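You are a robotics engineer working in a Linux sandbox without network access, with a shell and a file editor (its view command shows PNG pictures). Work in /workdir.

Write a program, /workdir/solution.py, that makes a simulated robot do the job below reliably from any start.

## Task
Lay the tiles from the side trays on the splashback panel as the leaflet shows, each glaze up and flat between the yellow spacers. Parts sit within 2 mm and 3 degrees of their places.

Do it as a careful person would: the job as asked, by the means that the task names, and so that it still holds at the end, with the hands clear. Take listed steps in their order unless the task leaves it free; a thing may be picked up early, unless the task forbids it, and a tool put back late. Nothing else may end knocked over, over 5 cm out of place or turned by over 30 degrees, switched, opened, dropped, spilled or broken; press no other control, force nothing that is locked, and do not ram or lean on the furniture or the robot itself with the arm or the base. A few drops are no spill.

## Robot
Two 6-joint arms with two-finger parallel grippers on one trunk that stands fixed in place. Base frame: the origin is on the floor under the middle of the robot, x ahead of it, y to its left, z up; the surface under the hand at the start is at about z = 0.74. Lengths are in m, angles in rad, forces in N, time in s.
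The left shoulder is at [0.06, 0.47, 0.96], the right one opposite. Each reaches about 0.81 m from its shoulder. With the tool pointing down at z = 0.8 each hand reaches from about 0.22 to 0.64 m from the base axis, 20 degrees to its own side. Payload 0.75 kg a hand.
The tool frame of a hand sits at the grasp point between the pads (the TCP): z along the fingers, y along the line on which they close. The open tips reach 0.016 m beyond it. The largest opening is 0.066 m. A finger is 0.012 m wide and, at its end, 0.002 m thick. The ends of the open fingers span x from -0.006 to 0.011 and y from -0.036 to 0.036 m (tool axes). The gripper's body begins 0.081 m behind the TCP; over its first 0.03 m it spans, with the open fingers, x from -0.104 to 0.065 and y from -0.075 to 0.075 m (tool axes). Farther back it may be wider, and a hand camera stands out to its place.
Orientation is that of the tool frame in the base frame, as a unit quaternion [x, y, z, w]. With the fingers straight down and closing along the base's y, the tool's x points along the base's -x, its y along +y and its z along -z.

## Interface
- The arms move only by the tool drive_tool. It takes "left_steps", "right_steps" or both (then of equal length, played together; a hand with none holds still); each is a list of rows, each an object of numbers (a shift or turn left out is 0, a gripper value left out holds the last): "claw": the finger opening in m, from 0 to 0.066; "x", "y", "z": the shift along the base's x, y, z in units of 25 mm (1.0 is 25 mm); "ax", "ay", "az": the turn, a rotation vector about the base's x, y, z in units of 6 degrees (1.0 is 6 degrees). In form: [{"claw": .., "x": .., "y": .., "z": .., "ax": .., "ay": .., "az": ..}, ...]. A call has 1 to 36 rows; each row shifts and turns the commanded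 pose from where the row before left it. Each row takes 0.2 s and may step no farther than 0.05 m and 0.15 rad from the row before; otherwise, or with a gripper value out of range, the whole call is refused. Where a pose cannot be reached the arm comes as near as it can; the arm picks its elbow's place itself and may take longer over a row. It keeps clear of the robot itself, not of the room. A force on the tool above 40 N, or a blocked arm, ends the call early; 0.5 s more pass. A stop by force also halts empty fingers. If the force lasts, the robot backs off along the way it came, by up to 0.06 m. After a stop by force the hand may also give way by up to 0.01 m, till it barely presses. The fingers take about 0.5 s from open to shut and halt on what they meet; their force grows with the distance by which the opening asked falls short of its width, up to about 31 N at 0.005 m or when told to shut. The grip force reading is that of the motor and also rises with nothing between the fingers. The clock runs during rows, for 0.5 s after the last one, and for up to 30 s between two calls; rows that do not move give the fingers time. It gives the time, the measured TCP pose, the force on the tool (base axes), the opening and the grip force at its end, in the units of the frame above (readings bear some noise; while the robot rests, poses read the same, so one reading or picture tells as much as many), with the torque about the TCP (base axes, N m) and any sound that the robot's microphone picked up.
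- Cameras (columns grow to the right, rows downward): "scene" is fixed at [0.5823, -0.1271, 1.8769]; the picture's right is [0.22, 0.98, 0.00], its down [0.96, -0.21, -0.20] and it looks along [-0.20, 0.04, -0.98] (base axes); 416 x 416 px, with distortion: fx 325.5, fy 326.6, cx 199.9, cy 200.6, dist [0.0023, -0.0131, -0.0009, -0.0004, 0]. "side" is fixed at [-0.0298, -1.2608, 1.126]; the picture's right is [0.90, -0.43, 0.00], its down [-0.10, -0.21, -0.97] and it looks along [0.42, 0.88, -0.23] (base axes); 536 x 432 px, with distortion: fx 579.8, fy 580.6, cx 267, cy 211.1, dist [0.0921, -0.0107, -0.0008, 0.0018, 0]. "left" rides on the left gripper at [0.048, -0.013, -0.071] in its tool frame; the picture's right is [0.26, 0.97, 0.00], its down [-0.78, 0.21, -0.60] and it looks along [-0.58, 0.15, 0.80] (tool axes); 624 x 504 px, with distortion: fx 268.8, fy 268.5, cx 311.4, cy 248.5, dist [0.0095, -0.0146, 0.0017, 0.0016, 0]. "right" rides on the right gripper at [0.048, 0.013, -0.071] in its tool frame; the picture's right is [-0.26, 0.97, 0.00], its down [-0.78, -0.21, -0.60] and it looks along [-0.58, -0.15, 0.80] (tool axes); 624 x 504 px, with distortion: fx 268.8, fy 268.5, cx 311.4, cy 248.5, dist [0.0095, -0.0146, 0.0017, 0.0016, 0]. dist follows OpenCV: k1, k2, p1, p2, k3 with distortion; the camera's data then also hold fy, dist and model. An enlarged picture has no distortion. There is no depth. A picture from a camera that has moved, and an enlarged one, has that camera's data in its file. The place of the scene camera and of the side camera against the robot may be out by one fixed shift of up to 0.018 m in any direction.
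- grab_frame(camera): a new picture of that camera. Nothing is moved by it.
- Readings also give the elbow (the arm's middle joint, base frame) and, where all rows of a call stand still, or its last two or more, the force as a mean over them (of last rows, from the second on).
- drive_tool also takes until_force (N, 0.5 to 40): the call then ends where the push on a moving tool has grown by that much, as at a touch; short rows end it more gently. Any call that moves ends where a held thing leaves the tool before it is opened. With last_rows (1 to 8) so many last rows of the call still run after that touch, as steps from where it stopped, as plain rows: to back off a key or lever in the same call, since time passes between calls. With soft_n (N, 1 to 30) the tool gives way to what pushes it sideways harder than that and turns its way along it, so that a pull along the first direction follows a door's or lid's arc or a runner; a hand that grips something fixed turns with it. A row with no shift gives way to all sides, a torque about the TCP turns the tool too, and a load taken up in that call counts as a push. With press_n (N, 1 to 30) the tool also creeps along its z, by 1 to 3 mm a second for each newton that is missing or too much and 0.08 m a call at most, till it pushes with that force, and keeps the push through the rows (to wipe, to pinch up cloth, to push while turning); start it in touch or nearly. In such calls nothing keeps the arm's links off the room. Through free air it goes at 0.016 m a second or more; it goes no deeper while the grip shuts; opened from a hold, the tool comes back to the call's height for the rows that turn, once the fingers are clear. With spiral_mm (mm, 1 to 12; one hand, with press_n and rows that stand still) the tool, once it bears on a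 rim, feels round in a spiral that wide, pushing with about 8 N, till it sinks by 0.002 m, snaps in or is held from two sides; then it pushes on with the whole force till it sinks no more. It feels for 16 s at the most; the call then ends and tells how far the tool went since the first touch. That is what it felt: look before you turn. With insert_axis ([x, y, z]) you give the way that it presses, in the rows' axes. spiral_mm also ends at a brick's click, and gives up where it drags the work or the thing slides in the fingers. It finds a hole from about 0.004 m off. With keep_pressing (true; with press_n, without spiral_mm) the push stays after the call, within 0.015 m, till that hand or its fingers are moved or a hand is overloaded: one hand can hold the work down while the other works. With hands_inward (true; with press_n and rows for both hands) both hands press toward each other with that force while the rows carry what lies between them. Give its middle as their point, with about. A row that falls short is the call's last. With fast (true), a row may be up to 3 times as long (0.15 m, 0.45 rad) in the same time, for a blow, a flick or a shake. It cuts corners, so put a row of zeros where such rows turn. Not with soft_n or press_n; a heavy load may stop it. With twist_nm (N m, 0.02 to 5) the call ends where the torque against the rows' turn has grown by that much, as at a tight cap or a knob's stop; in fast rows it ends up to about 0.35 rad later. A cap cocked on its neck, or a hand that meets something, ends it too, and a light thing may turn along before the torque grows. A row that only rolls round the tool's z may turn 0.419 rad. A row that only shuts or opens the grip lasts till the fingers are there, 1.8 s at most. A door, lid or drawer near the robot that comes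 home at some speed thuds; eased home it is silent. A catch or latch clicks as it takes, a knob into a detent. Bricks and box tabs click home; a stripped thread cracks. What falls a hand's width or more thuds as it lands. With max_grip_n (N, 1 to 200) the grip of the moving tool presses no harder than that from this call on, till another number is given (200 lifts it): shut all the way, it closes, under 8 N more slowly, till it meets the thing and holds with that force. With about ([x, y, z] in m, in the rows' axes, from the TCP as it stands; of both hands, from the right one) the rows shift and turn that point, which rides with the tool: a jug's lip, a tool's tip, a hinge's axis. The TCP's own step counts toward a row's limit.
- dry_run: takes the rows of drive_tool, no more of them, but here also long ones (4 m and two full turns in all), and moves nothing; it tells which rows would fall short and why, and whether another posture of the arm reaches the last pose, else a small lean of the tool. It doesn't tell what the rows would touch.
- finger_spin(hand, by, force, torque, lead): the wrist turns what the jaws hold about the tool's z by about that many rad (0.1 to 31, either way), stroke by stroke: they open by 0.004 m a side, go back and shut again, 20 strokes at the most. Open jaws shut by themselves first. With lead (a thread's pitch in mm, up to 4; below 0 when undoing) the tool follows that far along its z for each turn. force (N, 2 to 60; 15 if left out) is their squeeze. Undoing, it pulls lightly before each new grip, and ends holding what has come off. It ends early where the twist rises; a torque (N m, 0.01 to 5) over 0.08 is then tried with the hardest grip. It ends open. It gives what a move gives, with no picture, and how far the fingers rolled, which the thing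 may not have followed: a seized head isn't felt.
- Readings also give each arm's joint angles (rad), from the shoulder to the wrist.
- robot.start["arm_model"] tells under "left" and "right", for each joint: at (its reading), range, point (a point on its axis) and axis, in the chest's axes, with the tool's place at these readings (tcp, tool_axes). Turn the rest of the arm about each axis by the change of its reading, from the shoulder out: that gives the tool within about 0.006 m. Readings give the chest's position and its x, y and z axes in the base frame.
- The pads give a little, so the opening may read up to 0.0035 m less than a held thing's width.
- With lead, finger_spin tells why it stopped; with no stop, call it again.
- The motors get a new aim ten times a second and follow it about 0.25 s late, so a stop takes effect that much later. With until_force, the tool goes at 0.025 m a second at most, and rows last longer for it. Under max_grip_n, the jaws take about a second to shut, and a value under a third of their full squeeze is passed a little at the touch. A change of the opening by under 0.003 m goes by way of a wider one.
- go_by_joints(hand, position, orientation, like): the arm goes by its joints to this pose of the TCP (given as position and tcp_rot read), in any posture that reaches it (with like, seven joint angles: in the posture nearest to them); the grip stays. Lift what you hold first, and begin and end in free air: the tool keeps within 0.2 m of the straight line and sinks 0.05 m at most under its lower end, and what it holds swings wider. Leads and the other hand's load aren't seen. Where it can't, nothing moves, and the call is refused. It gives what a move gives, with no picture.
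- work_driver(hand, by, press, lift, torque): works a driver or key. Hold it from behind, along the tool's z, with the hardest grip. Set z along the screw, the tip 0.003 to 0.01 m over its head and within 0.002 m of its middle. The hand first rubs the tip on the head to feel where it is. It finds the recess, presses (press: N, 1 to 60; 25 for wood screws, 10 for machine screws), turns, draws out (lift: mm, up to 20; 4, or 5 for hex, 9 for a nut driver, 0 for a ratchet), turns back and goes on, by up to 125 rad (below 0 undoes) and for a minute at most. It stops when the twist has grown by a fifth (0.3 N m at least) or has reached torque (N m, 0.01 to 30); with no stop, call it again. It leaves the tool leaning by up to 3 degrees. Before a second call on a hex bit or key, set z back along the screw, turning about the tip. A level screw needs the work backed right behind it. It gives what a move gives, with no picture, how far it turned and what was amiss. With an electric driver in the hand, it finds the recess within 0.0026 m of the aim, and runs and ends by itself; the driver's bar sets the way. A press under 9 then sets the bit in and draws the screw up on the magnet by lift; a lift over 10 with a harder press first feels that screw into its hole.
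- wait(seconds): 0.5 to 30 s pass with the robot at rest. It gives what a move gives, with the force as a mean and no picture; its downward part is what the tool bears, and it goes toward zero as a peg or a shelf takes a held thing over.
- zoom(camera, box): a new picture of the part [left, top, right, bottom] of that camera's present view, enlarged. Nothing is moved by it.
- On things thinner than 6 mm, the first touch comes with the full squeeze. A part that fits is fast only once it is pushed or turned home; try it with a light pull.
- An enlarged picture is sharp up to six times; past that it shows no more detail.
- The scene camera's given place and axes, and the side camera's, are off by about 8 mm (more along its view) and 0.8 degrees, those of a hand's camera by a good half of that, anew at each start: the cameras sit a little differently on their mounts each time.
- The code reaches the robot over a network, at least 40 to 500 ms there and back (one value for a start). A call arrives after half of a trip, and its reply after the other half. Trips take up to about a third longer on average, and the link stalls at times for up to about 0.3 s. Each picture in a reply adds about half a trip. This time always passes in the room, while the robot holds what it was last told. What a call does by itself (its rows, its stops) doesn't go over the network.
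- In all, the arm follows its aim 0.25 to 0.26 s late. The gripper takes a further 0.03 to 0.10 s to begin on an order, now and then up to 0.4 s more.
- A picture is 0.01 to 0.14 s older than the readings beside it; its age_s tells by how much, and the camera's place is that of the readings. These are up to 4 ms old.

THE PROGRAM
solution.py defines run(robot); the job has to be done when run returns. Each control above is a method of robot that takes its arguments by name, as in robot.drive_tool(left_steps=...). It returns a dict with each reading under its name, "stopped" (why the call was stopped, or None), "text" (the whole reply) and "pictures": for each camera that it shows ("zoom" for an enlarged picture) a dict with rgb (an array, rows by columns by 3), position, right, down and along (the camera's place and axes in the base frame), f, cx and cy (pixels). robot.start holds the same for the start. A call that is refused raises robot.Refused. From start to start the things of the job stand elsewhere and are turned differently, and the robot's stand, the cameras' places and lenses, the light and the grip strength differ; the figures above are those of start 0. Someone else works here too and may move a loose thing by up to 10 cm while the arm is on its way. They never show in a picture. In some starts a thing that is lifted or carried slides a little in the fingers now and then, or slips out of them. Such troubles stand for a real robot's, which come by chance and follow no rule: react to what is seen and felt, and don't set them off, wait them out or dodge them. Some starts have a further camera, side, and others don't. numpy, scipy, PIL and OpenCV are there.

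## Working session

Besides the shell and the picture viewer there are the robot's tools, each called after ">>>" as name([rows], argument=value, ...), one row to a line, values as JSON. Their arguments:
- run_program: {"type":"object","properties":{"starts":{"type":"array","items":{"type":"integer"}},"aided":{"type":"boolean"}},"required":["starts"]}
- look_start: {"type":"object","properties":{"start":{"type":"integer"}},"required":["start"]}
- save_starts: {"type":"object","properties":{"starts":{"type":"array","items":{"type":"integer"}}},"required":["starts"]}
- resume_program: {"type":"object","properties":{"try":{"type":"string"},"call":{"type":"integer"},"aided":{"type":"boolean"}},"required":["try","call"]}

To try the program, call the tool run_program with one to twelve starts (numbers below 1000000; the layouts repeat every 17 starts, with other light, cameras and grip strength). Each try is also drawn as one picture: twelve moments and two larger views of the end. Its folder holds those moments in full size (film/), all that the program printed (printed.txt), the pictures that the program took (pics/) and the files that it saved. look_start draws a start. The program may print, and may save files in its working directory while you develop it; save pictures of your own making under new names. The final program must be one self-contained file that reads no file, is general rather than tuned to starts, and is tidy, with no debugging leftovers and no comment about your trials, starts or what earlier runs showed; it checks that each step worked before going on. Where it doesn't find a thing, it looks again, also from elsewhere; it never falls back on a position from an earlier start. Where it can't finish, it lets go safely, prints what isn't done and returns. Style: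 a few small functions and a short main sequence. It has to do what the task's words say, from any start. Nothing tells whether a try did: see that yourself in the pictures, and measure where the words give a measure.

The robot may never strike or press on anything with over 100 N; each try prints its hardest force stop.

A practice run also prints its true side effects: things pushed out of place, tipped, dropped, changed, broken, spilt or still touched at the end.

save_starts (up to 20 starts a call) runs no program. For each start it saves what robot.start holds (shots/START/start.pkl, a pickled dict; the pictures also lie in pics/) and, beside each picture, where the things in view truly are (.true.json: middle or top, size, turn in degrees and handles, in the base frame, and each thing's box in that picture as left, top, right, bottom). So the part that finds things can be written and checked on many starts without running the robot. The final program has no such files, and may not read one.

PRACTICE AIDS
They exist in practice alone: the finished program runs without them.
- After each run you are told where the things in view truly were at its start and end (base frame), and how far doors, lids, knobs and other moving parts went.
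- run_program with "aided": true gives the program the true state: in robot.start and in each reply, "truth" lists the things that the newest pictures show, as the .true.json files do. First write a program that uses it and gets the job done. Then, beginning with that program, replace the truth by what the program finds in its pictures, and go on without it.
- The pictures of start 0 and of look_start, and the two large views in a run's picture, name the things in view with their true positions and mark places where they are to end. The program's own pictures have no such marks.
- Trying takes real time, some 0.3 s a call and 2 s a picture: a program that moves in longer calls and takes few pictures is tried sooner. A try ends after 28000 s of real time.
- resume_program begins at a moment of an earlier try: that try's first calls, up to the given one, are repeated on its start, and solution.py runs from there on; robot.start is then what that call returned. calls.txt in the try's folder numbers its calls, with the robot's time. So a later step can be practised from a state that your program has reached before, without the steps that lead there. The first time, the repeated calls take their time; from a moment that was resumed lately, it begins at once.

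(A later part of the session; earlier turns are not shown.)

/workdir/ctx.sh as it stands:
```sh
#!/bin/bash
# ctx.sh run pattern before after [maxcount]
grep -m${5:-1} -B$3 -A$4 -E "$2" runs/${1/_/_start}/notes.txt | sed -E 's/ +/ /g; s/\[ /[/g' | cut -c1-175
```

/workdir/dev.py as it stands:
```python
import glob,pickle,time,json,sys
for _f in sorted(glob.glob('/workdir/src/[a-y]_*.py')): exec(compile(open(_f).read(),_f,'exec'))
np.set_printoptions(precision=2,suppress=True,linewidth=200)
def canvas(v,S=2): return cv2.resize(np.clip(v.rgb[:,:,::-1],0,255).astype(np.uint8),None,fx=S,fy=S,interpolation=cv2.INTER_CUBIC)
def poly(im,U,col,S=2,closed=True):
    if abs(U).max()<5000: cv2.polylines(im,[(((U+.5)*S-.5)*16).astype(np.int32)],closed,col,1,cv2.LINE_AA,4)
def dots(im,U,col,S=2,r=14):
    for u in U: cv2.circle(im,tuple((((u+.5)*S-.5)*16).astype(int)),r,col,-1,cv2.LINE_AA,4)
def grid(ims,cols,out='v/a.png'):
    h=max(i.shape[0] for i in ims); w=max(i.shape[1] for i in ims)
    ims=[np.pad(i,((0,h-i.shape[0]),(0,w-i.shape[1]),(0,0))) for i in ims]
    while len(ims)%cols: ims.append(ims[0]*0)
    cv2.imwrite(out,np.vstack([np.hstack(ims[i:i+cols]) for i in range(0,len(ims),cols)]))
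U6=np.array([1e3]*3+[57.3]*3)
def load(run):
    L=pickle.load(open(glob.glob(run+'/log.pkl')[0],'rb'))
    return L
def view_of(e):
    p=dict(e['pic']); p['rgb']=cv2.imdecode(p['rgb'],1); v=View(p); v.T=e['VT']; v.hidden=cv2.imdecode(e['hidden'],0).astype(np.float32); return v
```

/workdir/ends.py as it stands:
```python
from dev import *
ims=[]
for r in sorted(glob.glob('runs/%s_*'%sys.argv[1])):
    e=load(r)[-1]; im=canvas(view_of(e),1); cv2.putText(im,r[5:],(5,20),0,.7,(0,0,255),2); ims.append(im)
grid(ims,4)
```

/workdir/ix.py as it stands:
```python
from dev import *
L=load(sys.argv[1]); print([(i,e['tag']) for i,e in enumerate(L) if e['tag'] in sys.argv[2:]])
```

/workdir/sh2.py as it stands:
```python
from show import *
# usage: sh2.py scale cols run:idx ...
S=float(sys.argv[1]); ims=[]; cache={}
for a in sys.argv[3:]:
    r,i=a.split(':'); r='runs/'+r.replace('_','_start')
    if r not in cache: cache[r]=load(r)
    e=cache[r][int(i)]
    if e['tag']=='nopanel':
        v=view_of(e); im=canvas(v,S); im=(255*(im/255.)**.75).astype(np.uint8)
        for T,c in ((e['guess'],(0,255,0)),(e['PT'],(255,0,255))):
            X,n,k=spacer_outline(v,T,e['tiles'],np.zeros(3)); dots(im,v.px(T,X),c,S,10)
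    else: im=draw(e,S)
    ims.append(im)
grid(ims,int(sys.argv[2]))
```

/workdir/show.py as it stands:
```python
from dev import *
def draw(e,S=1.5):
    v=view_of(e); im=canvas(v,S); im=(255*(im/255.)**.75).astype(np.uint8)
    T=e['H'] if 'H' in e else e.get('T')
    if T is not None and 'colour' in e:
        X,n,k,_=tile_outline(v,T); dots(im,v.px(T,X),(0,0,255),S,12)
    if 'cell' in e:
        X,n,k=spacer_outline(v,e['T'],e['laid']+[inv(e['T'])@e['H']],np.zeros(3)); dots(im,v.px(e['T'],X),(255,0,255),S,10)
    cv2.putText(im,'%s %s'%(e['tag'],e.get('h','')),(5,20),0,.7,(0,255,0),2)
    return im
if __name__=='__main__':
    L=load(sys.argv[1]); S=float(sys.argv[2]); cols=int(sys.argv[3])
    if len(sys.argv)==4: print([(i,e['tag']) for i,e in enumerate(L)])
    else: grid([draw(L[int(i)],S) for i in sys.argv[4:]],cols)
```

>>> run_program(starts=[24,27,28,29,30,31,32,33,37,39,40,41])

```text
start 24: the program ran to its end; ended at 1063 s after 541 calls; force stops 0; side effects: none; picture: runs/021_start24/film.png
truly, at the start (base frame, m): small black tile middle [0.526, 0.317, 0.749], turned -60.0 degrees; small black tile middle [0.462, 0.282, 0.749], turned -61.0 degrees; small black tile middle [0.399, 0.248, 0.749], turned -62.0 degrees; small blue tile middle [0.495, 0.396, 0.749], turned -25.0 degrees; small blue tile middle [0.433, 0.355, 0.749], turned -60.0 degrees; small blue tile middle [0.366, 0.311, 0.749], turned -61.0 degrees; small white tile middle [0.69, -0.511, 0.749], turned -70.0 degrees; small white tile middle [0.628, -0.55, 0.749], turned 152.0 degrees; small white tile middle [0.556, -0.56, 0.749], turned -72.0 degrees; small white tile middle [0.487, -0.584, 0.749], turned -73.0 degrees; small white tile middle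 [0.664, -0.444, 0.749], turned -67.0 degrees; small white tile middle [0.596, -0.469, 0.749], turned -71.0 degrees; small white tile middle [0.531, -0.492, 0.749], turned -68.0 degrees; small white tile middle [0.463, -0.517, 0.749], turned -72.0 degrees; small white tile middle [0.654, -0.362, 0.749], turned -155.0 degrees; small white tile middle [0.573, -0.402, 0.749], turned -69.0 degrees
truly, at the end (base frame, m): small black tile middle [0.495, -0.034, 0.766], turned -90.0 degrees; small black tile middle [0.496, -0.137, 0.766], turned -90.0 degrees; small black tile middle [0.496, -0.241, 0.766], turned -90.0 degrees; small blue tile middle [0.496, 0.017, 0.766], turned -90.0 degrees; small blue tile middle [0.495, -0.085, 0.766], turned -90.0 degrees; small blue tile middle [0.496, -0.188, 0.766], turned -90.0 degrees; small white tile middle [0.547, -0.034, 0.766], turned -90.0 degrees; small white tile middle [0.547, -0.137, 0.766], turned 180.0 degrees; small white tile middle [0.444, -0.034, 0.766], turned -90.0 degrees; small white tile middle [0.444, -0.137, 0.766], turned -90.0 degrees; small white tile middle [0.547, -0.085, 0.766], turned -90.0 degrees; small white tile middle [0.547, -0.188, 0.766], turned -90.0 degrees; small white tile middle [0.444, 0.017, 0.766], turned 0.0 degrees; small white tile middle [0.444, -0.188, 0.766], turned -90.0 degrees; small white tile middle [0.547, 0.017, 0.766], turned 180.0 degrees; small white tile middle [0.547, -0.24, 0.766], turned -90.0 degrees
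(2, 5) the spacers were not seen
(2, 5) the spacers were not seen
(2, 5) the spacers were not seen
laid 18

start 27: the program ran to its end; ended at 1037 s after 569 calls; force stops 1, the hardest at 40 N; side effects: none; picture: runs/021_start27/film.png
truly, at the start (base frame, m): small black tile middle [0.565, 0.294, 0.749], turned -34.0 degrees; small black tile middle [0.492, 0.338, 0.749], turned -108.0 degrees; small black tile middle [0.423, 0.36, 0.749], turned -109.0 degrees; small blue tile middle [0.582, 0.383, 0.749], turned -111.0 degrees; small blue tile middle [0.514, 0.406, 0.749], turned -109.0 degrees; small blue tile middle [0.447, 0.427, 0.749], turned -107.0 degrees; small white tile middle [0.582, -0.479, 0.749], turned -87.0 degrees; small white tile middle [0.509, -0.484, 0.749], turned -87.0 degrees; small white tile middle [0.439, -0.489, 0.749], turned -88.0 degrees; small white tile middle [0.367, -0.493, 0.749], turned -89.0 degrees; small white tile middle [0.576, -0.407, 0.749], turned -83.0 degrees; small white tile middle [0.503, -0.413, 0.749], turned -87.0 degrees; small white tile middle [0.434, -0.417, 0.749], turned -84.0 degrees; small white tile middle [0.362, -0.422, 0.749], turned -88.0 degrees; small white tile middle [0.585, -0.328, 0.749], turned 144.0 degrees; small white tile middle [0.5, -0.342, 0.749], turned -85.0 degrees
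truly, at the end (base frame, m): small black tile middle [0.495, 0.015, 0.766], turned -90.0 degrees; small black tile middle [0.495, -0.087, 0.766], turned -90.0 degrees; small black tile middle [0.496, -0.19, 0.766], turned -180.0 degrees; small blue tile middle [0.496, -0.035, 0.766], turned -180.0 degrees; small blue tile middle [0.495, 0.068, 0.766], turned -90.0 degrees; small blue tile middle [0.496, -0.139, 0.766], turned -90.0 degrees; small white tile middle [0.547, 0.015, 0.766], turned -90.0 degrees; small white tile middle [0.547, -0.191, 0.766], turned -90.0 degrees; small white tile middle [0.444, -0.087, 0.766], turned -180.0 degrees; small white tile middle [0.444, -0.191, 0.766], turned -180.0 degrees; small white tile middle [0.547, -0.087, 0.766], turned -90.0 degrees; small white tile middle [0.547, -0.138, 0.766], turned -90.0 degrees; small white tile middle [0.444, 0.015, 0.766], turned 0.0 degrees; small white tile middle [0.444, -0.138, 0.766], turned -180.0 degrees; small white tile middle [0.547, -0.035, 0.766], turned 180.0 degrees; small white tile middle [0.547, 0.067, 0.766], turned -90.0 degrees
(1, 4) the fingers did not get down beside a tile
(1, 1) stopped in row 4 (right hand): the held thing left
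(1, 1) a tile was lost from sight
(0, 3) stopped in row 5 (right hand): the held thing left
(0, 1) stopped in row 6 (right hand): the held thing left
laid 18

start 28: the program ran to its end; ended at 1028 s after 488 calls; force stops 0; side effects: none; picture: runs/021_start28/film.png
truly, at the start (base frame, m): small black tile middle [0.614, 0.365, 0.749], turned -72.0 degrees; small black tile middle [0.544, 0.344, 0.749], turned -73.0 degrees; small black tile middle [0.455, 0.325, 0.749], turned -71.0 degrees; small blue tile middle [0.593, 0.433, 0.749], turned -76.0 degrees; small blue tile middle [0.524, 0.412, 0.749], turned -74.0 degrees; small blue tile middle [0.456, 0.392, 0.749], turned -73.0 degrees; small white tile middle [0.54, -0.502, 0.749], turned -109.0 degrees; small white tile middle [0.471, -0.479, 0.749], turned -110.0 degrees; small white tile middle [0.404, -0.456, 0.749], turned -111.0 degrees; small white tile middle [0.336, -0.432, 0.749], turned -112.0 degrees; small white tile middle [0.562, -0.434, 0.749], turned -106.0 degrees; small white tile middle [0.493, -0.411, 0.749], turned -110.0 degrees; small white tile middle [0.427, -0.388, 0.749], turned -107.0 degrees; small white tile middle [0.359, -0.364, 0.749], turned -111.0 degrees; small white tile middle [0.585, -0.368, 0.749], turned -108.0 degrees; small white tile middle [0.519, -0.327, 0.749], turned -106.0 degrees
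truly, at the end (base frame, m): small black tile middle [0.495, 0.015, 0.766], turned -90.0 degrees; small black tile middle [0.495, -0.087, 0.766], turned -90.0 degrees; small black tile middle [0.495, -0.191, 0.766], turned -90.0 degrees; small blue tile middle [0.495, -0.035, 0.766], turned -90.0 degrees; small blue tile middle [0.496, 0.067, 0.766], turned -90.0 degrees; small blue tile middle [0.496, -0.139, 0.766], turned -90.0 degrees; small white tile middle [0.547, -0.087, 0.766], turned -90.0 degrees; small white tile middle [0.444, -0.035, 0.766], turned -90.0 degrees; small white tile middle [0.444, -0.138, 0.766], turned -180.0 degrees; small white tile middle [0.444, -0.191, 0.766], turned -179.0 degrees; small white tile middle [0.547, 0.067, 0.766], turned -90.0 degrees; small white tile middle [0.547, -0.138, 0.766], turned -90.0 degrees; small white tile middle [0.444, 0.015, 0.766], turned -90.0 degrees; small white tile middle [0.445, -0.087, 0.766], turned -90.0 degrees; small white tile middle [0.547, 0.015, 0.766], turned -90.0 degrees; small white tile middle [0.547, -0.035, 0.766], turned -89.0 degrees
laid 18

start 29: the program ran to its end; ended at 934 s after 536 calls; force stops 0; side effects: none; picture: runs/021_start29/film.png
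truly, at the start (base frame, m): small black tile middle [0.57, 0.319, 0.749], turned -80.0 degrees; small black tile middle [0.498, 0.308, 0.749], turned -81.0 degrees; small black tile middle [0.427, 0.297, 0.749], turned -82.0 degrees; small blue tile middle [0.558, 0.389, 0.749], turned -84.0 degrees; small blue tile middle [0.487, 0.379, 0.749], turned -82.0 degrees; small blue tile middle [0.418, 0.368, 0.749], turned -81.0 degrees; small white tile middle [0.593, -0.481, 0.749], turned 176.0 degrees; small white tile middle [0.504, -0.477, 0.749], turned -81.0 degrees; small white tile middle [0.434, -0.489, 0.749], turned -83.0 degrees; small white tile middle [0.363, -0.5, 0.749], turned -84.0 degrees; small white tile middle [0.563, -0.394, 0.749], turned -78.0 degrees; small white tile middle [0.491, -0.406, 0.749], turned -82.0 degrees; small white tile middle [0.422, -0.418, 0.749], turned -79.0 degrees; small white tile middle [0.351, -0.429, 0.749], turned -83.0 degrees; small white tile middle [0.551, -0.325, 0.749], turned -80.0 degrees; small white tile middle [0.48, -0.337, 0.749], turned -80.0 degrees
truly, at the end (base frame, m): small black tile middle [0.495, 0.015, 0.766], turned -90.0 degrees; small black tile middle [0.496, -0.087, 0.766], turned -90.0 degrees; small black tile middle [0.495, -0.191, 0.766], turned -90.0 degrees; small blue tile middle [0.495, -0.035, 0.766], turned -90.0 degrees; small blue tile middle [0.495, 0.067, 0.766], turned -90.0 degrees; small blue tile middle [0.496, -0.138, 0.766], turned -90.0 degrees; small white tile middle [0.547, -0.035, 0.766], turned -90.0 degrees; small white tile middle [0.547, -0.087, 0.766], turned -90.0 degrees; small white tile middle [0.444, -0.035, 0.766], turned -90.0 degrees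; small white tile middle [0.444, -0.138, 0.766], turned 1.0 degrees; small white tile middle [0.547, 0.068, 0.766], turned -90.0 degrees; small white tile middle [0.547, -0.19, 0.766], turned -90.0 degrees; small white tile middle [0.444, 0.068, 0.766], turned 0.0 degrees; small white tile middle [0.444, -0.191, 0.766], turned 0.0 degrees; small white tile middle [0.547, 0.015, 0.766], turned -90.0 degrees; small white tile middle [0.547, -0.138, 0.766], turned -90.0 degrees
(2, 4) the fingers did not get down beside a tile
laid 18

start 30: the program ran to its end; ended at 1001 s after 582 calls; force stops 0; side effects: none; picture: runs/021_start30/film.png
truly, at the start (base frame, m): small black tile middle [0.577, 0.309, 0.749], turned -95.0 degrees; small black tile middle [0.505, 0.317, 0.749], turned -96.0 degrees; small black tile middle [0.433, 0.324, 0.749], turned -96.0 degrees; small blue tile middle [0.584, 0.38, 0.749], turned -99.0 degrees; small blue tile middle [0.512, 0.388, 0.749], turned -97.0 degrees; small blue tile middle [0.442, 0.395, 0.749], turned -95.0 degrees; small white tile middle [0.598, -0.468, 0.749], turned 149.0 degrees; small white tile middle [0.519, -0.476, 0.749], turned -76.0 degrees; small white tile middle [0.451, -0.495, 0.749], turned -77.0 degrees; small white tile middle [0.381, -0.513, 0.749], turned -78.0 degrees; small white tile middle [0.57, -0.388, 0.749], turned -72.0 degrees; small white tile middle [0.5, -0.407, 0.749], turned -76.0 degrees; small white tile middle [0.432, -0.425, 0.749], turned -73.0 degrees; small white tile middle [0.363, -0.444, 0.749], turned -77.0 degrees; small white tile middle [0.552, -0.321, 0.749], turned -74.0 degrees; small white tile middle [0.482, -0.339, 0.749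], turned -74.0 degrees
truly, at the end (base frame, m): small black tile middle [0.496, 0.015, 0.766], turned -90.0 degrees; small black tile middle [0.496, -0.087, 0.766], turned -90.0 degrees; small black tile middle [0.495, -0.191, 0.766], turned -180.0 degrees; small blue tile middle [0.495, -0.036, 0.766], turned -90.0 degrees; small blue tile middle [0.496, 0.067, 0.766], turned -90.0 degrees; small blue tile middle [0.496, -0.138, 0.766], turned -90.0 degrees; small white tile middle [0.547, 0.015, 0.766], turned -180.0 degrees; small white tile middle [0.547, -0.087, 0.766], turned 0.0 degrees; small white tile middle [0.444, 0.015, 0.766], turned 90.0 degrees; small white tile middle [0.445, -0.087, 0.766], turned 0.0 degrees; small white tile middle [0.547, -0.035, 0.766], turned 0.0 degrees; small white tile middle [0.547, -0.191, 0.766], turned 0.0 degrees; small white tile middle [0.444, -0.036, 0.766], turned 0.0 degrees; small white tile middle [0.444, -0.138, 0.766], turned 0.0 degrees; small white tile middle [0.547, 0.067, 0.766], turned -90.0 degrees; small white tile middle [0.547, -0.138, 0.766], turned -90.0 degrees
(2, 2) stopped in row 4 (right hand): the held thing left
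(2, 0) a tile slipped out of the fingers
(1, 5) stopped in row 13 (left hand): the held thing left
(1, 0) stopped in row 8 (left hand): the held thing left 
(0, 4) stopped in row 10 (right hand): the held thing lef
(0, 5) a tile slipped out of the fingers
laid 18

start 31: the program ran to its end; ended at 871 s after 449 calls; force stops 0; side effects: none; picture: runs/021_start31/film.png
truly, at the start (base frame, m): small black tile middle [0.532, 0.297, 0.749], turned -80.0 degrees; small black tile middle [0.464, 0.273, 0.749], turned -11.0 degrees; small black tile middle [0.389, 0.274, 0.749], turned -81.0 degrees; small blue tile middle [0.52, 0.367, 0.749], turned -84.0 degrees; small blue tile middle [0.449, 0.356, 0.749], turned -82.0 degrees; small blue tile middle [0.379, 0.345, 0.749], turned -80.0 degrees; small white tile middle [0.581, -0.522, 0.749], turned -98.0 degrees; small white tile middle [0.509, -0.512, 0.749], turned -99.0 degrees; small white tile middle [0.44, -0.503, 0.749], turned -100.0 degrees; small white tile middle [0.368, -0.492, 0.749], turned -101.0 degrees; small white tile middle [0.59, -0.451, 0.749], turned -95.0 degrees; small white tile middle [0.519, -0.441, 0.749], turned -99.0 degrees; small white tile middle [0.45, -0.431, 0.749], turned -96.0 degrees; small white tile middle [0.378, -0.421, 0.749], turned -100.0 degrees; small white tile middle [0.6, -0.382, 0.749], turned -97.0 degrees; small white tile middle [0.53, -0.371, 0.749], turned -97.0 degrees
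truly, at the end (base frame, m): small black tile middle [0.496, -0.034, 0.766], turned -90.0 degrees; small black tile middle [0.496, -0.137, 0.766], turned 0.0 degrees; small black tile middle [0.495, -0.241, 0.766], turned -90.0 degrees; small blue tile middle [0.495, 0.018, 0.766], turned 0.0 degrees; small blue tile middle [0.496, -0.085, 0.766], turned -90.0 degrees; small blue tile middle [0.496, -0.188, 0.766], turned -90.0 degrees; small white tile middle [0.547, -0.033, 0.766], turned 0.0 degrees; small white tile middle [0.547, -0.241, 0.766], turned -90.0 degrees; small white tile middle [0.444, -0.085, 0.766], turned -180.0 degrees; small white tile middle [0.444, -0.241, 0.766], turned -180.0 degrees; small white tile middle [0.547, -0.085, 0.766], turned -90.0 degrees; small white tile middle [0.547, -0.188, 0.766], turned -90.0 degrees; small white tile middle [0.444, -0.034, 0.766], turned -90.0 degrees; small white tile middle [0.444, -0.188, 0.766], turned -180.0 degrees; small white tile middle [0.547, 0.018, 0.766], turned -90.0 degrees; small white tile middle [0.547, -0.136, 0.766], turned -90.0 degrees
laid 18

start 32: the program ran to its end; ended at 876 s after 514 calls; force stops 0; side effects: none; picture: runs/021_start32/film.png
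truly, at the start (base frame, m): small black tile middle [0.535, 0.385, 0.749], turned -65.0 degrees; small black tile middle [0.468, 0.356, 0.749], turned -66.0 degrees; small black tile middle [0.402, 0.327, 0.749], turned -67.0 degrees; small blue tile middle [0.505, 0.45, 0.749], turned -69.0 degrees; small blue tile middle [0.439, 0.421, 0.749], turned -67.0 degrees; small blue tile middle [0.375, 0.392, 0.749], turned -65.0 degrees; small white tile middle [0.721, -0.439, 0.749], turned -95.0 degrees; small white tile middle [0.648, -0.433, 0.749], turned -95.0 degrees; small white tile middle [0.578, -0.428, 0.749], turned -97.0 degrees; small white tile middle [0.506, -0.421, 0.749], turned -98.0 degrees; small white tile middle [0.725, -0.367, 0.749], turned -92.0 degrees; small white tile middle [0.653, -0.361, 0.749], turned -96.0 degrees; small white tile middle [0.584, -0.356, 0.749], turned -93.0 degrees; small white tile middle [0.512, -0.35, 0.749], turned -97.0 degrees; small white tile middle [0.731, -0.297, 0.749], turned -94.0 degrees; small white tile middle [0.66, -0.291, 0.749], turned -94.0 degrees
truly, at the end (base frame, m): small black tile middle [0.496, -0.037, 0.766], turned -90.0 degrees; small black tile middle [0.496, 0.065, 0.766], turned -90.0 degrees; small black tile middle [0.496, -0.141, 0.766], turned -90.0 degrees; small blue tile middle [0.496, -0.088, 0.766], turned -90.0 degrees; small blue tile middle [0.495, 0.014, 0.766], turned -90.0 degrees; small blue tile middle [0.495, 0.118, 0.766], turned 0.0 degrees; small white tile middle [0.444, 0.014, 0.766], turned -90.0 degrees; small white tile middle [0.547, 0.117, 0.766], turned -90.0 degrees; small white tile middle [0.444, 0.065, 0.766], turned -90.0 degrees; small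 white tile middle [0.444, -0.14, 0.766], turned -90.0 degrees; small white tile middle [0.547, -0.037, 0.766], turned -90.0 degrees; small white tile middle [0.547, -0.088, 0.766], turned -90.0 degrees; small white tile middle [0.445, -0.037, 0.766], turned -90.0 degrees; small white tile middle [0.444, 0.117, 0.766], turned -91.0 degrees; small white tile middle [0.547, 0.014, 0.766], turned -90.0 degrees; small white tile middle [0.547, 0.065, 0.766], turned -90.0 degrees
laid 18

start 33: the program ran to its end; ended at 935 s after 544 calls; force stops 0; side effects: none; picture: runs/021_start33/film.png
truly, at the start (base frame, m): small black tile middle [0.623, 0.39, 0.749], turned -73.0 degrees; small black tile middle [0.553, 0.37, 0.749], turned -74.0 degrees; small black tile middle [0.483, 0.35, 0.749], turned -75.0 degrees; small blue tile middle [0.603, 0.458, 0.749], turned -77.0 degrees; small blue tile middle [0.533, 0.439, 0.749], turned -75.0 degrees; small blue tile middle [0.465, 0.419, 0.749], turned -73.0 degrees; small white tile middle [0.644, -0.508, 0.749], turned -125.0 degrees; small white tile middle [0.582, -0.472, 0.749], turned -111.0 degrees; small white tile middle [0.516, -0.448, 0.749], turned -113.0 degrees; small white tile middle [0.449, -0.421, 0.749], turned -114.0 degrees; small white tile middle [0.675, -0.431, 0.749], turned -108.0 degrees; small white tile middle [0.607, -0.405, 0.749], turned -112.0 degrees; small white tile middle [0.542, -0.38, 0.749], turned -109.0 degrees; small white tile middle [0.475, -0.354, 0.749], turned -113.0 degrees; small white tile middle [0.7, -0.365, 0.749], turned -110.0 degrees; small white tile middle [0.633, -0.339, 0.749], turned -110.0 degrees
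truly, at the end (base frame, m): small black tile middle [0.495, -0.037, 0.766], turned -90.0 degrees; small black tile middle [0.495, 0.065, 0.766], turned -90.0 degrees; small black tile middle [0.496, -0.14, 0.766], turned -90.0 degrees; small blue tile middle [0.496, 0.014, 0.766], turned -90.0 degrees; small blue tile middle [0.495, -0.088, 0.766], turned -90.0 degrees; small blue tile middle [0.496, 0.117, 0.766], turned -90.0 degrees; small white tile middle [0.547, -0.088, 0.766], turned -90.0 degrees; small white tile middle [0.444, 0.014, 0.766], turned -90.0 degrees; small white tile middle [0.444, -0.088, 0.766], turned -90.0 degrees; small white tile middle [0.444, -0.14, 0.766], turned -90.0 degrees; small white tile middle [0.547, 0.014, 0.766], turned -90.0 degrees; small white tile middle [0.547, 0.118, 0.766], turned -91.0 degrees; small white tile middle [0.444, 0.066, 0.766], turned -90.0 degrees; small white tile middle [0.444, 0.117, 0.766], turned -90.0 degrees; small white tile middle [0.547, -0.036, 0.766], turned -90.0 degrees; small white tile middle [0.547, 0.065, 0.766], turned -90.0 degrees
(2, 5) a tile is not where it was
laid 18

start 37: the program ran to its end; ended at 897 s after 515 calls; force stops 0; side effects: none; picture: runs/021_start37/film.png
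truly, at the start (base frame, m): small black tile middle [0.576, 0.302, 0.749], turned -88.0 degrees; small black tile middle [0.503, 0.301, 0.749], turned -89.0 degrees; small black tile middle [0.431, 0.299, 0.749], turned -89.0 degrees; small blue tile middle [0.574, 0.373, 0.749], turned -92.0 degrees; small blue tile middle [0.502, 0.372, 0.749], turned -90.0 degrees; small blue tile middle [0.431, 0.37, 0.749], turned -88.0 degrees; small white tile middle [0.553, -0.532, 0.749], turned -109.0 degrees; small white tile middle [0.484, -0.51, 0.749], turned -109.0 degrees; small white tile middle [0.417, -0.488, 0.749], turned -111.0 degrees; small white tile middle [0.349, -0.464, 0.749], turned -111.0 degrees; small white tile middle [0.575, -0.464, 0.749], turned -106.0 degrees; small white tile middle [0.506, -0.441, 0.749], turned -109.0 degrees; small white tile middle [0.44, -0.419, 0.749], turned -107.0 degrees; small white tile middle [0.371, -0.396, 0.749], turned -110.0 degrees; small white tile middle [0.614, -0.391, 0.749], turned 81.0 degrees; small white tile middle [0.529, -0.375, 0.749], turned -107.0 degrees
truly, at the end (base frame, m): small black tile middle [0.495, 0.015, 0.766], turned -90.0 degrees; small black tile middle [0.496, -0.087, 0.766], turned 180.0 degrees; small black tile middle [0.496, -0.19, 0.766], turned -90.0 degrees; small blue tile middle [0.496, -0.035, 0.766], turned -90.0 degrees; small blue tile middle [0.495, 0.068, 0.766], turned -90.0 degrees; small blue tile middle [0.496, -0.138, 0.766], turned -90.0 degrees; small white tile middle [0.547, -0.087, 0.766], turned -90.0 degrees; small white tile middle [0.547, -0.191, 0.766], turned -90.0 degrees; small white tile middle [0.445, -0.138, 0.766], turned -180.0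 degrees; small white tile middle [0.444, -0.19, 0.766], turned -180.0 degrees; small white tile middle [0.547, 0.067, 0.766], turned -90.0 degrees; small white tile middle [0.547, -0.138, 0.766], turned -90.0 degrees; small white tile middle [0.444, -0.035, 0.766], turned -90.0 degrees; small white tile middle [0.444, -0.087, 0.766], turned -90.0 degrees; small white tile middle [0.547, 0.015, 0.766], turned 90.0 degrees; small white tile middle [0.547, -0.035, 0.766], turned -90.0 degrees
(1, 2) a tile is not where it was
laid 18

start 39: the program ran to its end; ended at 945 s after 538 calls; force stops 1, the hardest at 40 N; side effects: none; picture: runs/021_start39/film.png
truly, at the start (base frame, m): small black tile middle [0.613, 0.326, 0.749], turned -75.0 degrees; small black tile middle [0.541, 0.295, 0.749], turned 89.0 degrees; small black tile middle [0.472, 0.292, 0.749], turned -77.0 degrees; small blue tile middle [0.595, 0.395, 0.749], turned -79.0 degrees; small blue tile middle [0.525, 0.379, 0.749], turned -77.0 degrees; small blue tile middle [0.441, 0.365, 0.749], turned -100.0 degrees; small white tile middle [0.713, -0.47, 0.749], turned -82.0 degrees; small white tile middle [0.641, -0.48, 0.749], turned -83.0 degrees; small white tile middle [0.571, -0.49, 0.749], turned -84.0 degrees; small white tile middle [0.499, -0.499, 0.749], turned -85.0 degrees; small white tile middle [0.702, -0.399, 0.749], turned -79.0 degrees; small white tile middle [0.63, -0.409, 0.749], turned -83.0 degrees; small white tile middle [0.561, -0.419, 0.749], turned -80.0 degrees; small white tile middle [0.49, -0.429, 0.749], turned -84.0 degrees; small white tile middle [0.692, -0.33, 0.749], turned -81.0 degrees; small white tile middle [0.621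, -0.339, 0.749], turned -81.0 degrees
truly, at the end (base frame, m): small black tile middle [0.495, 0.015, 0.766], turned -90.0 degrees; small black tile middle [0.496, -0.087, 0.766], turned 90.0 degrees; small black tile middle [0.496, -0.19, 0.766], turned -180.0 degrees; small blue tile middle [0.495, -0.035, 0.766], turned -90.0 degrees; small blue tile middle [0.495, 0.068, 0.766], turned -90.0 degrees; small blue tile middle [0.496, -0.138, 0.766], turned -90.0 degrees; small white tile middle [0.547, -0.036, 0.766], turned -90.0 degrees; small white tile middle [0.547, 0.068, 0.766], turned -90.0 degrees; small white tile middle [0.547, -0.191, 0.766], turned -90.0 degrees; small white tile middle [0.445, -0.087, 0.766], turned -90.0 degrees; small white tile middle [0.444, 0.016, 0.766], turned -90.0 degrees; small white tile middle [0.547, -0.087, 0.766], turned -90.0 degrees; small white tile middle [0.444, 0.068, 0.766], turned -90.0 degrees; small white tile middle [0.444, -0.191, 0.766], turned -90.0 degrees; small white tile middle [0.547, 0.015, 0.766], turned -90.0 degrees; small white tile middle [0.547, -0.138, 0.766], turned -90.0 degrees
(1, 2) a tile was lost from sight
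(1, 0) a tile slipped out of the fingers
laid 18

start 40: the program ran to its end; ended at 977 s after 564 calls; force stops 0; side effects: none; picture: runs/021_start40/film.png
truly, at the start (base frame, m): small black tile middle [0.536, 0.349, 0.749], turned -103.0 degrees; small black tile middle [0.467, 0.352, 0.749], turned -19.0 degrees; small black tile middle [0.395, 0.384, 0.749], turned -104.0 degrees; small blue tile middle [0.552, 0.418, 0.749], turned -107.0 degrees; small blue tile middle [0.483, 0.436, 0.749], turned -105.0 degrees; small blue tile middle [0.414, 0.453, 0.749], turned -103.0 degrees; small white tile middle [0.668, -0.404, 0.749], turned -76.0 degrees; small white tile middle [0.598, -0.422, 0.749], turned -77.0 degrees; small white tile middle [0.53, -0.439, 0.749], turned -78.0 degrees; small white tile middle [0.459, -0.456, 0.749], turned -79.0 degrees; small white tile middle [0.65, -0.335, 0.749], turned -73.0 degrees; small white tile middle [0.58, -0.352, 0.749], turned -77.0 degrees; small white tile middle [0.512, -0.369, 0.749], turned -74.0 degrees; small white tile middle [0.442, -0.387, 0.749], turned -78.0 degrees; small white tile middle [0.633, -0.267, 0.749], turned -75.0 degrees; small white tile middle [0.563, -0.284, 0.749], turned -75.0 degrees
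truly, at the end (base frame, m): small black tile middle [0.495, -0.037, 0.766], turned -90.0 degrees; small black tile middle [0.495, 0.065, 0.766], turned 0.0 degrees; small black tile middle [0.495, -0.141, 0.766], turned 180.0 degrees; small blue tile middle [0.496, 0.014, 0.766], turned 180.0 degrees; small blue tile middle [0.496, -0.088, 0.766], turned -90.0 degrees; small blue tile middle [0.495, 0.118, 0.766], turned -90.0 degrees; small white tile middle [0.547, -0.037, 0.766], turned -90.0 degrees; small white tile middle [0.547, 0.014, 0.766], turned 0.0 degrees; small white tile middle [0.444, 0.014, 0.766], turned 0.0 degrees; small white tile middle [0.444, -0.088, 0.766], turned -90.0 degrees; small white tile middle [0.547, -0.088, 0.766], turned -90.0 degrees; small white tile middle [0.547, 0.117, 0.766], turned -90.0 degrees; small white tile middle [0.444, 0.065, 0.766], turned -90.0 degrees; small white tile middle [0.444, -0.141, 0.766], turned -90.0 degrees; small white tile middle [0.547, 0.065, 0.766], turned -90.0 degrees; small white tile middle [0.547, -0.141, 0.766], turned -90.0 degrees
(1, 5) a tile was lost from sight
(1, 5) a tile does not lie flat
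laid 18

start 41: the program ran to its end; ended at 875 s after 476 calls; force stops 0; side effects: none; picture: runs/021_start41/film.png
truly, at the start (base frame, m): small black tile middle [0.526, 0.317, 0.749], turned -60.0 degrees; small black tile middle [0.462, 0.282, 0.749], turned -61.0 degrees; small black tile middle [0.399, 0.248, 0.749], turned -62.0 degrees; small blue tile middle [0.495, 0.396, 0.749], turned -25.0 degrees; small blue tile middle [0.433, 0.355, 0.749], turned -60.0 degrees; small blue tile middle [0.366, 0.311, 0.749], turned -61.0 degrees; small white tile middle [0.69, -0.511, 0.749], turned -70.0 degrees; small white tile middle [0.628, -0.55, 0.749], turned 152.0 degrees; small white tile middle [0.556, -0.56, 0.749], turned -72.0 degrees; small white tile middle [0.487, -0.584, 0.749], turned -73.0 degrees; small white tile middle [0.664, -0.444, 0.749], turned -67.0 degrees; small white tile middle [0.596, -0.469, 0.749], turned -71.0 degrees; small white tile middle [0.531, -0.492, 0.749], turned -68.0 degrees; small white tile middle [0.463, -0.517, 0.749], turned -72.0 degrees; small white tile middle [0.654, -0.362, 0.749], turned -155.0 degrees; small white tile middle [0.573, -0.402, 0.749], turned -69.0 degrees
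truly, at the end (base frame, m): small black tile middle [0.495, -0.034, 0.766], turned -90.0 degrees; small black tile middle [0.495, -0.137, 0.766], turned -90.0 degrees; small black tile middle [0.496, -0.241, 0.766], turned -90.0 degrees; small blue tile middle [0.496, 0.018, 0.766], turned -90.0 degrees; small blue tile middle [0.495, -0.085, 0.766], turned -90.0 degrees; small blue tile middle [0.495, -0.188, 0.766], turned -90.0 degrees; small white tile middle [0.547, -0.034, 0.766], turned -90.0 degrees; small white tile middle [0.547, 0.018, 0.766], turned -180.0 degrees; small white tile middle [0.445, 0.018, 0.766], turned -90.0 degrees; small white tile middle [0.444, -0.085, 0.766], turned -90.0 degrees; small white tile middle [0.547, -0.085, 0.766], turned -90.0 degrees; small white tile middle [0.547, -0.188, 0.766], turned -90.0 degrees; small white tile middle [0.444, -0.034, 0.766], turned -90.0 degrees; small white tile middle [0.444, -0.188, 0.766], turned -90.0 degrees; small white tile middle [0.547, -0.137, 0.766], turned -180.0 degrees; small white tile middle [0.547, -0.241, 0.766], turned -90.0 degrees
laid 18
```

```bash
cd /workdir; python3 ends.py 021; ./ctx.sh 021_24 "spacers were not" 3 0 3; echo; ./ctx.sh 021_40 "does not lie flat" 10 8; echo; ./ctx.sh 021_27 "FORCE" 4 3;echo; ./ctx.sh 021_39 "FORCE" 4 3; python3 ix.py runs/021_start24 nopanel;  python3 ix.py runs/020_start21 nopanel
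```

```text
 held 1.00 0.00 [0.28 0.05 0.48 0.21 -0.06 0.19] depth 4.9 0.0469
 held 0.99 0.00 [-0.03 -0.05 0.03 -0.03 -0.09 0.05] depth 4.9 0.0469
panel 0.61 [0.63 0.59 106. ]
TROUBLE the spacers were not seen 168.7
--
 held 0.97 0.00 [0.16 0.07 -0.17 -0.16 0. 0.03] depth 5.8 0.0469
 held 0.98 0.00 [-0.02 -0.08 -0.08 -0. 0.03 0.03] depth 5.7 0.0469
panel 0.62 [0.64 0.6 111. ]
TROUBLE the spacers were not seen 221.4
--
 held 0.96 0.00 [0.14 0.13 -0.07 0.03 -0.01 0.04] depth 6.1 0.0469
 held 0.97 0.00 [-0. -0.02 -0.09 -0.02 0.03 -0. ] depth 6.0 0.0469
panel 0.64 [0.68 0.6 114. ]
TROUBLE the spacers were not seen 274.2

 pick 1.00 [-0.3 -1.55 0.48 -0.42 0.68 -0.3 ] blue [29. 44. 74.] [67. 61. 50.] [63. 89. 139.] [-0.9, -0.3, 5.2]
 pick 0.99 [-0.43 -0.55 0.4 -0.1 -0.02 -0.13] blue [24. 40. 69.] [67. 59. 48.] [66. 91. 142.] [3.4, -0.7, 5.3]
 held 1.00 0.00 [0.02 0.05 0.09 0.14 0.16 -0.01] depth 4.4 0.0469
 held 0.96 0.00 [-0.07 -0.02 -0.02 0.01 0.04 -0.01] depth 4.4 0.0469
 lay z 28.0 roll 0 panel 0.86 [0.98 0.74 50. ] [-0.32 2. -1.22 0.1 0.28 0.01] aside 2.00 above -1.1 [0.1, -0.2, 4.4] 0.934
 held 0.96 0.00 [-0.07 -0. -0.02 0.02 0.04 0.01] depth 4.4 0.0469
 lay z 12.0 roll 0 panel 0.89 [0.99 0.79 78. ] [-0.65 0.19 -1.32 0.15 0.04 0.02] aside 0.66 above -1.2 [-3.4, 1.9, 2.7] 0.965
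 held 0.99 0.00 [-0.07 0. 0.05 0.02 -0.05 0.01] depth 4.5 0.0469
 lay z 2.6 roll 0 panel 0.83 [0.92 0.75 77. ] [-0.5 0.87 -0.4 0.68 0.99 0.36] aside 1.02 above 0.3 [-3.5, 2.6, 4.9] 0.981
 laid 0.64 0.83 panel 0.76 [0.76 20. ] [0.77 0.34 -0.48 0.02 0.19 -0.1 ] blue
TROUBLE a tile does not lie flat 595.9
survey 8 blu*0.498,0.104(0.69 1.06 2.30) unshown []
MOVE (1, 5) blue left direct [498.19 103.56 0. ] lean 18 back 1 t 604.2
 examine 1.00 [-0.32 -0.82 -0.4 -0.16 1.03 -0.09]
 on panel [77.35 283.46 0.07 0.05 0.89 -0.23]
 laid 0.82 0.82 panel 0.76 [0.76 20. ] [0.69 0.23 -0.67 0.06 0.29 -0.14] blue
MOVE (1, 0) black left stage [396.5 368.23 75.01] lean 18 back 1 t 617.3
 spot 1.00 [3.88 1.03 0.7 -0.25 -0.31 1.13] 0.24
 pick 0.94 [-0.73 -0.35 1.07 -0.3 0.16 -0.15] black [21. 22. 21.] [46. 42. 33.] [182. 182. 175.] [-2.3, 0.3, 4.9]

 held 0.75 0.75 [-0.02 -0.02 -0.09 -0.02 0.02 0.01] depth 5.8 0.0467
 lay z 28.0 roll 0 panel 0.95 [0.98 0.93 199. ] [-0.86 4.93 -6.14 -0.22 0.25 0.37] aside 5.08 above -5.9 [-4.0, 6.8, 3.0] 1.308
 held 0.94 0.00 [-0.03 0. -0.08 -0.02 0.02 -0.01] depth 5.8 0.0467
 lay z 12.0 roll 0 panel 0.95 [0.96 0.93 187. ] [0.11 0.47 -0.58 -0.02 0.1 0.13] aside 0.52 above -0.5 [-3.6, 3.9, 4.8] 1.354
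FORCE STOP stopped in row 4 (left hand): the force on the tool passed its limit at 40 N (the readings are from after the stop); the commanded pose is now the measured one [-1.
 held 0.94 0.00 [-0.08 0.01 -0.09 -0.03 -0.26 0. ] depth 5.8 0.0467
 lay z 4.0 roll 0 panel 0.98 [1. 0.97 176. ] [0.73 -3.11 3.29 -0.39 -0.58 0.1 ] aside 3.16 above 3.7 [1.4, -4.9, 3.4] 1.375
 held 0.94 0.00 [-0.07 0.01 -0.09 -0.03 -0.24 0.01] depth 5.8 0.0467

 held 0.81 0.81 [-0.03 0.01 -0.1 0.01 0.02 0.01] depth 4.4 0.0468
 lay z 28.0 roll 0 panel 0.87 [0.95 0.79 157. ] [2.05 -1.6 -0.81 -0.2 -0.21 0. ] aside 2.06 above -0.6 [-1.1, -0.6, 4.3] 1.177
 held 0.89 0.94 [-0.05 0.01 -0.07 -0. -0.02 -0.01] depth 4.5 0.0468
 lay z 12.0 roll 0 panel 0.88 [0.92 0.84 143. ] [0.9 -1.02 -0.3 -0.2 -0.33 -0.15] aside 1.09 above -0.1 [1.1, -0.6, 3.8] 1.203
FORCE STOP stopped in row 3 (right hand): the force on the tool passed its limit at 40 N (the readings are from after the stop); the commanded pose is now the measured one [0.
 held 0.91 0.91 [0.83 0.1 -0.14 -0.03 -5.8 -0.12] depth 4.3 0.0468
 lay z 2.7 roll 0 panel 0.93 [1. 0.86 111. ] [-0.22 0.56 2.38 -0.28 -5.89 -0.11] aside 0.60 above 5.0 [-6.4, -7.1, 4.5] 1.214
 held 0.97 0.00 [-0.01 -0.01 0.01 -0. 0.01 -0.02] depth 4.3 0.0468
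[(20, 'nopanel'), (30, 'nopanel'), (40, 'nopanel')]
[(42, 'nopanel')]
```

View /workdir/v/a.png

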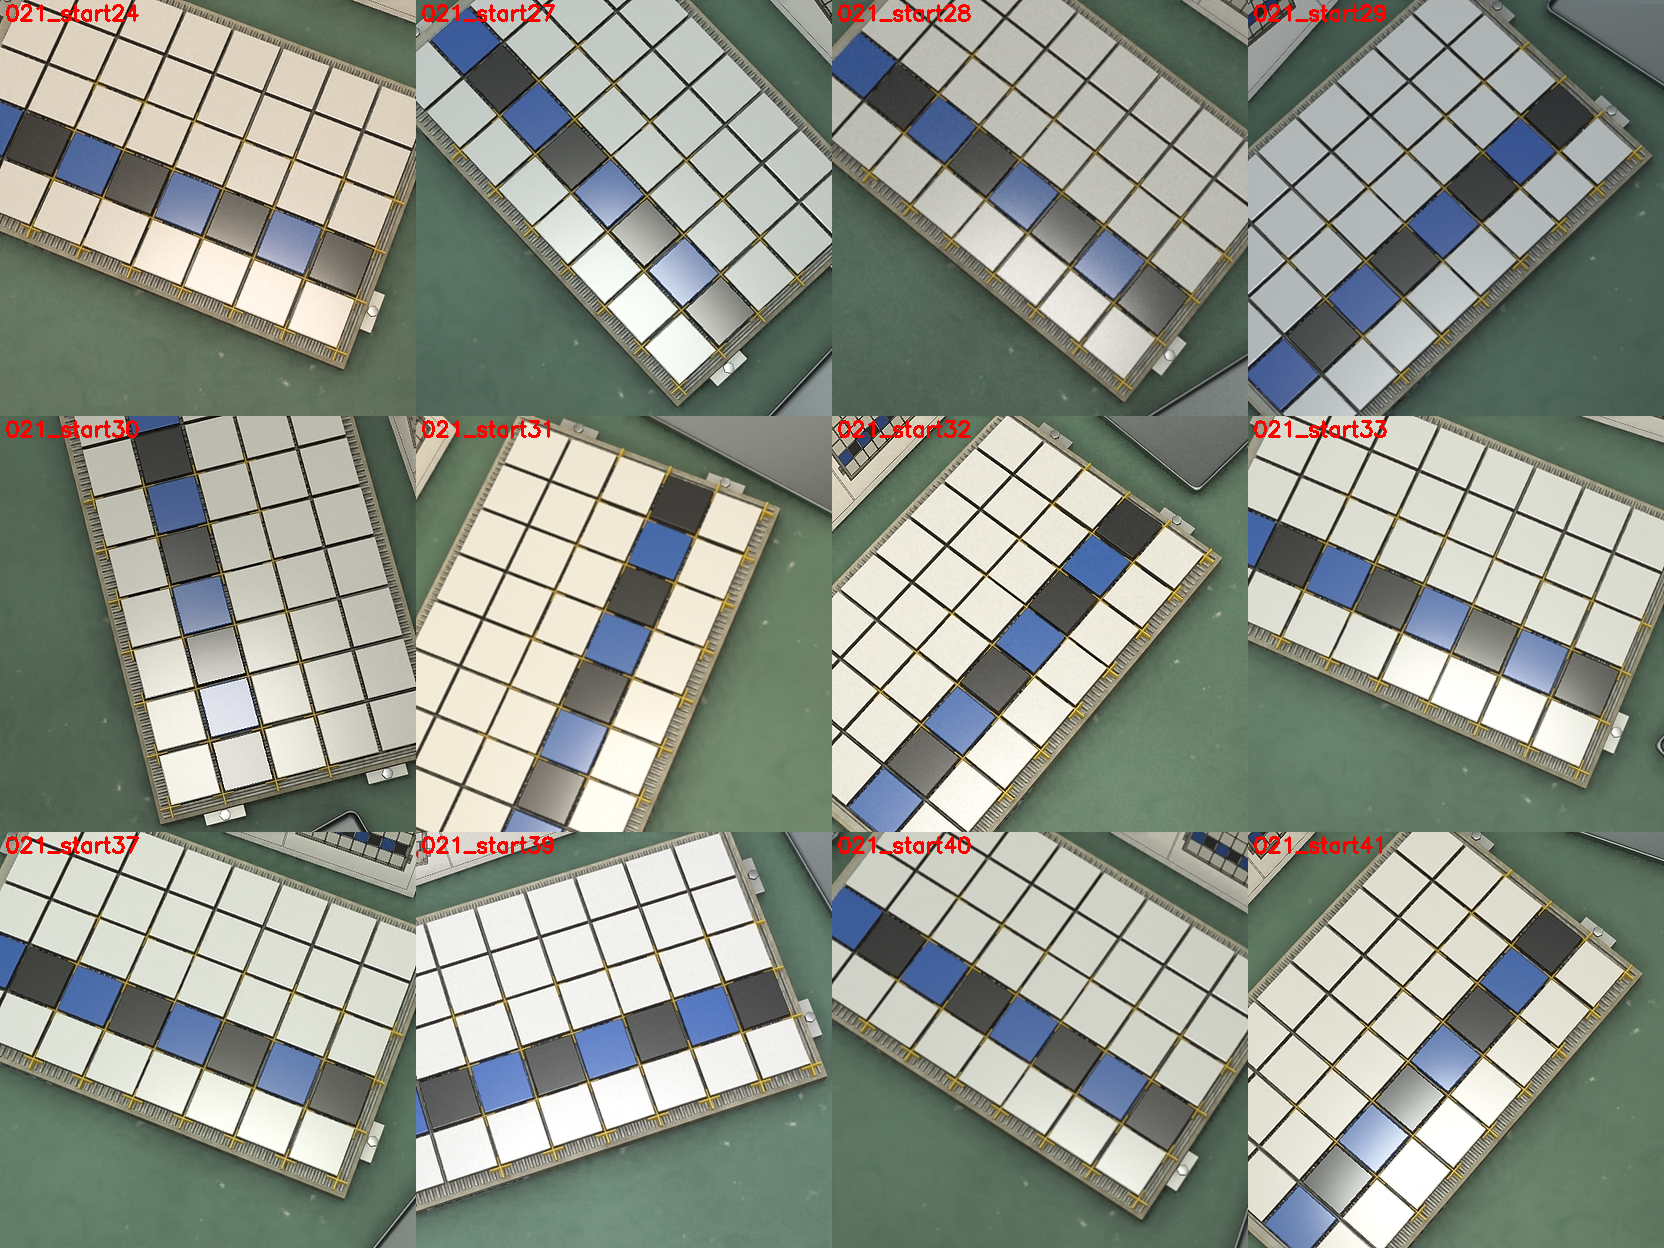

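```bash
cd /workdir; python3 sh2.py 1.3 2 021_24:20 021_24:30 021_24:40 020_21:42; grep -A14 "MOVE (2, 5)" runs/021_start24/notes.txt | grep -E "MOVE|lay|panel" | cut -c1-150 | head -20
```

```text
MOVE (2, 5) white right stage [ 637.5  -347.64   24.  ] lean 18 back 1 t 98.6
MOVE (2, 5) white left direct [338.33   0.     0.  ] lean 34 back -0 t 133.3
panel 0.61 [  0.63   0.59 106.  ]
MOVE (2, 5) white left direct [334.32   5.86   0.  ] lean 34 back -0 t 189.1
  on panel [-56.46 253.96 -20.44  -0.1    0.03  -0.46]
MOVE (2, 5) white left direct [339.31   0.95   0.21] lean 38 back -0 t 200.4
panel 0.62 [  0.64   0.6  111.  ]
MOVE (2, 5) white left direct [332.82   4.36   0.  ] lean 34 back -0 t 242.1
  on panel [-56.75 254.26 -20.58  -0.17   0.11  -0.92]
MOVE (2, 5) white left direct [339.01   1.25  -0.25] lean 38 back -0 t 253.3
panel 0.64 [  0.68   0.6  114.  ]
MOVE (2, 5) white left direct [331.32   4.36   0.  ] lean 34 back -0 t 294.5
  on panel [-56.1  258.62 -19.89   0.27   0.75  -0.29]
MOVE (2, 5) white left direct [339.62   5.61   0.38] lean 38 back -0 t 305.6
 lay z 28.0 roll 0 panel 0.90 [  0.97   0.83 115.  ] [-4.03  4.21 -1.38 -0.16 -0.61 -0.37] aside 4.36 above -1.1 [-0.5, 0.6, 4.4] 1.217
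 lay z 12.0 roll 0 panel 0.96 [  0.98   0.94 102.  ] [-0.09 -0.74 -0.46 -0.18 -0.2   0.19] aside 0.82 above -0.3 [2.3, -2.8, 4.5] 1.283
 lay z 2.5 roll 0 panel 0.91 [ 0.99  0.83 80.  ] [-0.14  0.35 -1.18  0.2   0.42 -0.31] aside 0.48 above -0.9 [-6.0, 8.3, 4.1] 1.303
 laid 1.00 1.00 panel 0.93 [ 0.99  0.86 81.  ] [-0.05  0.29 -0.04 -0.    0.06 -0.41] white
MOVE (2, 3) white right direct [ 648.   -430.14   24.  ] lean 18 back 1 t 336.7
```

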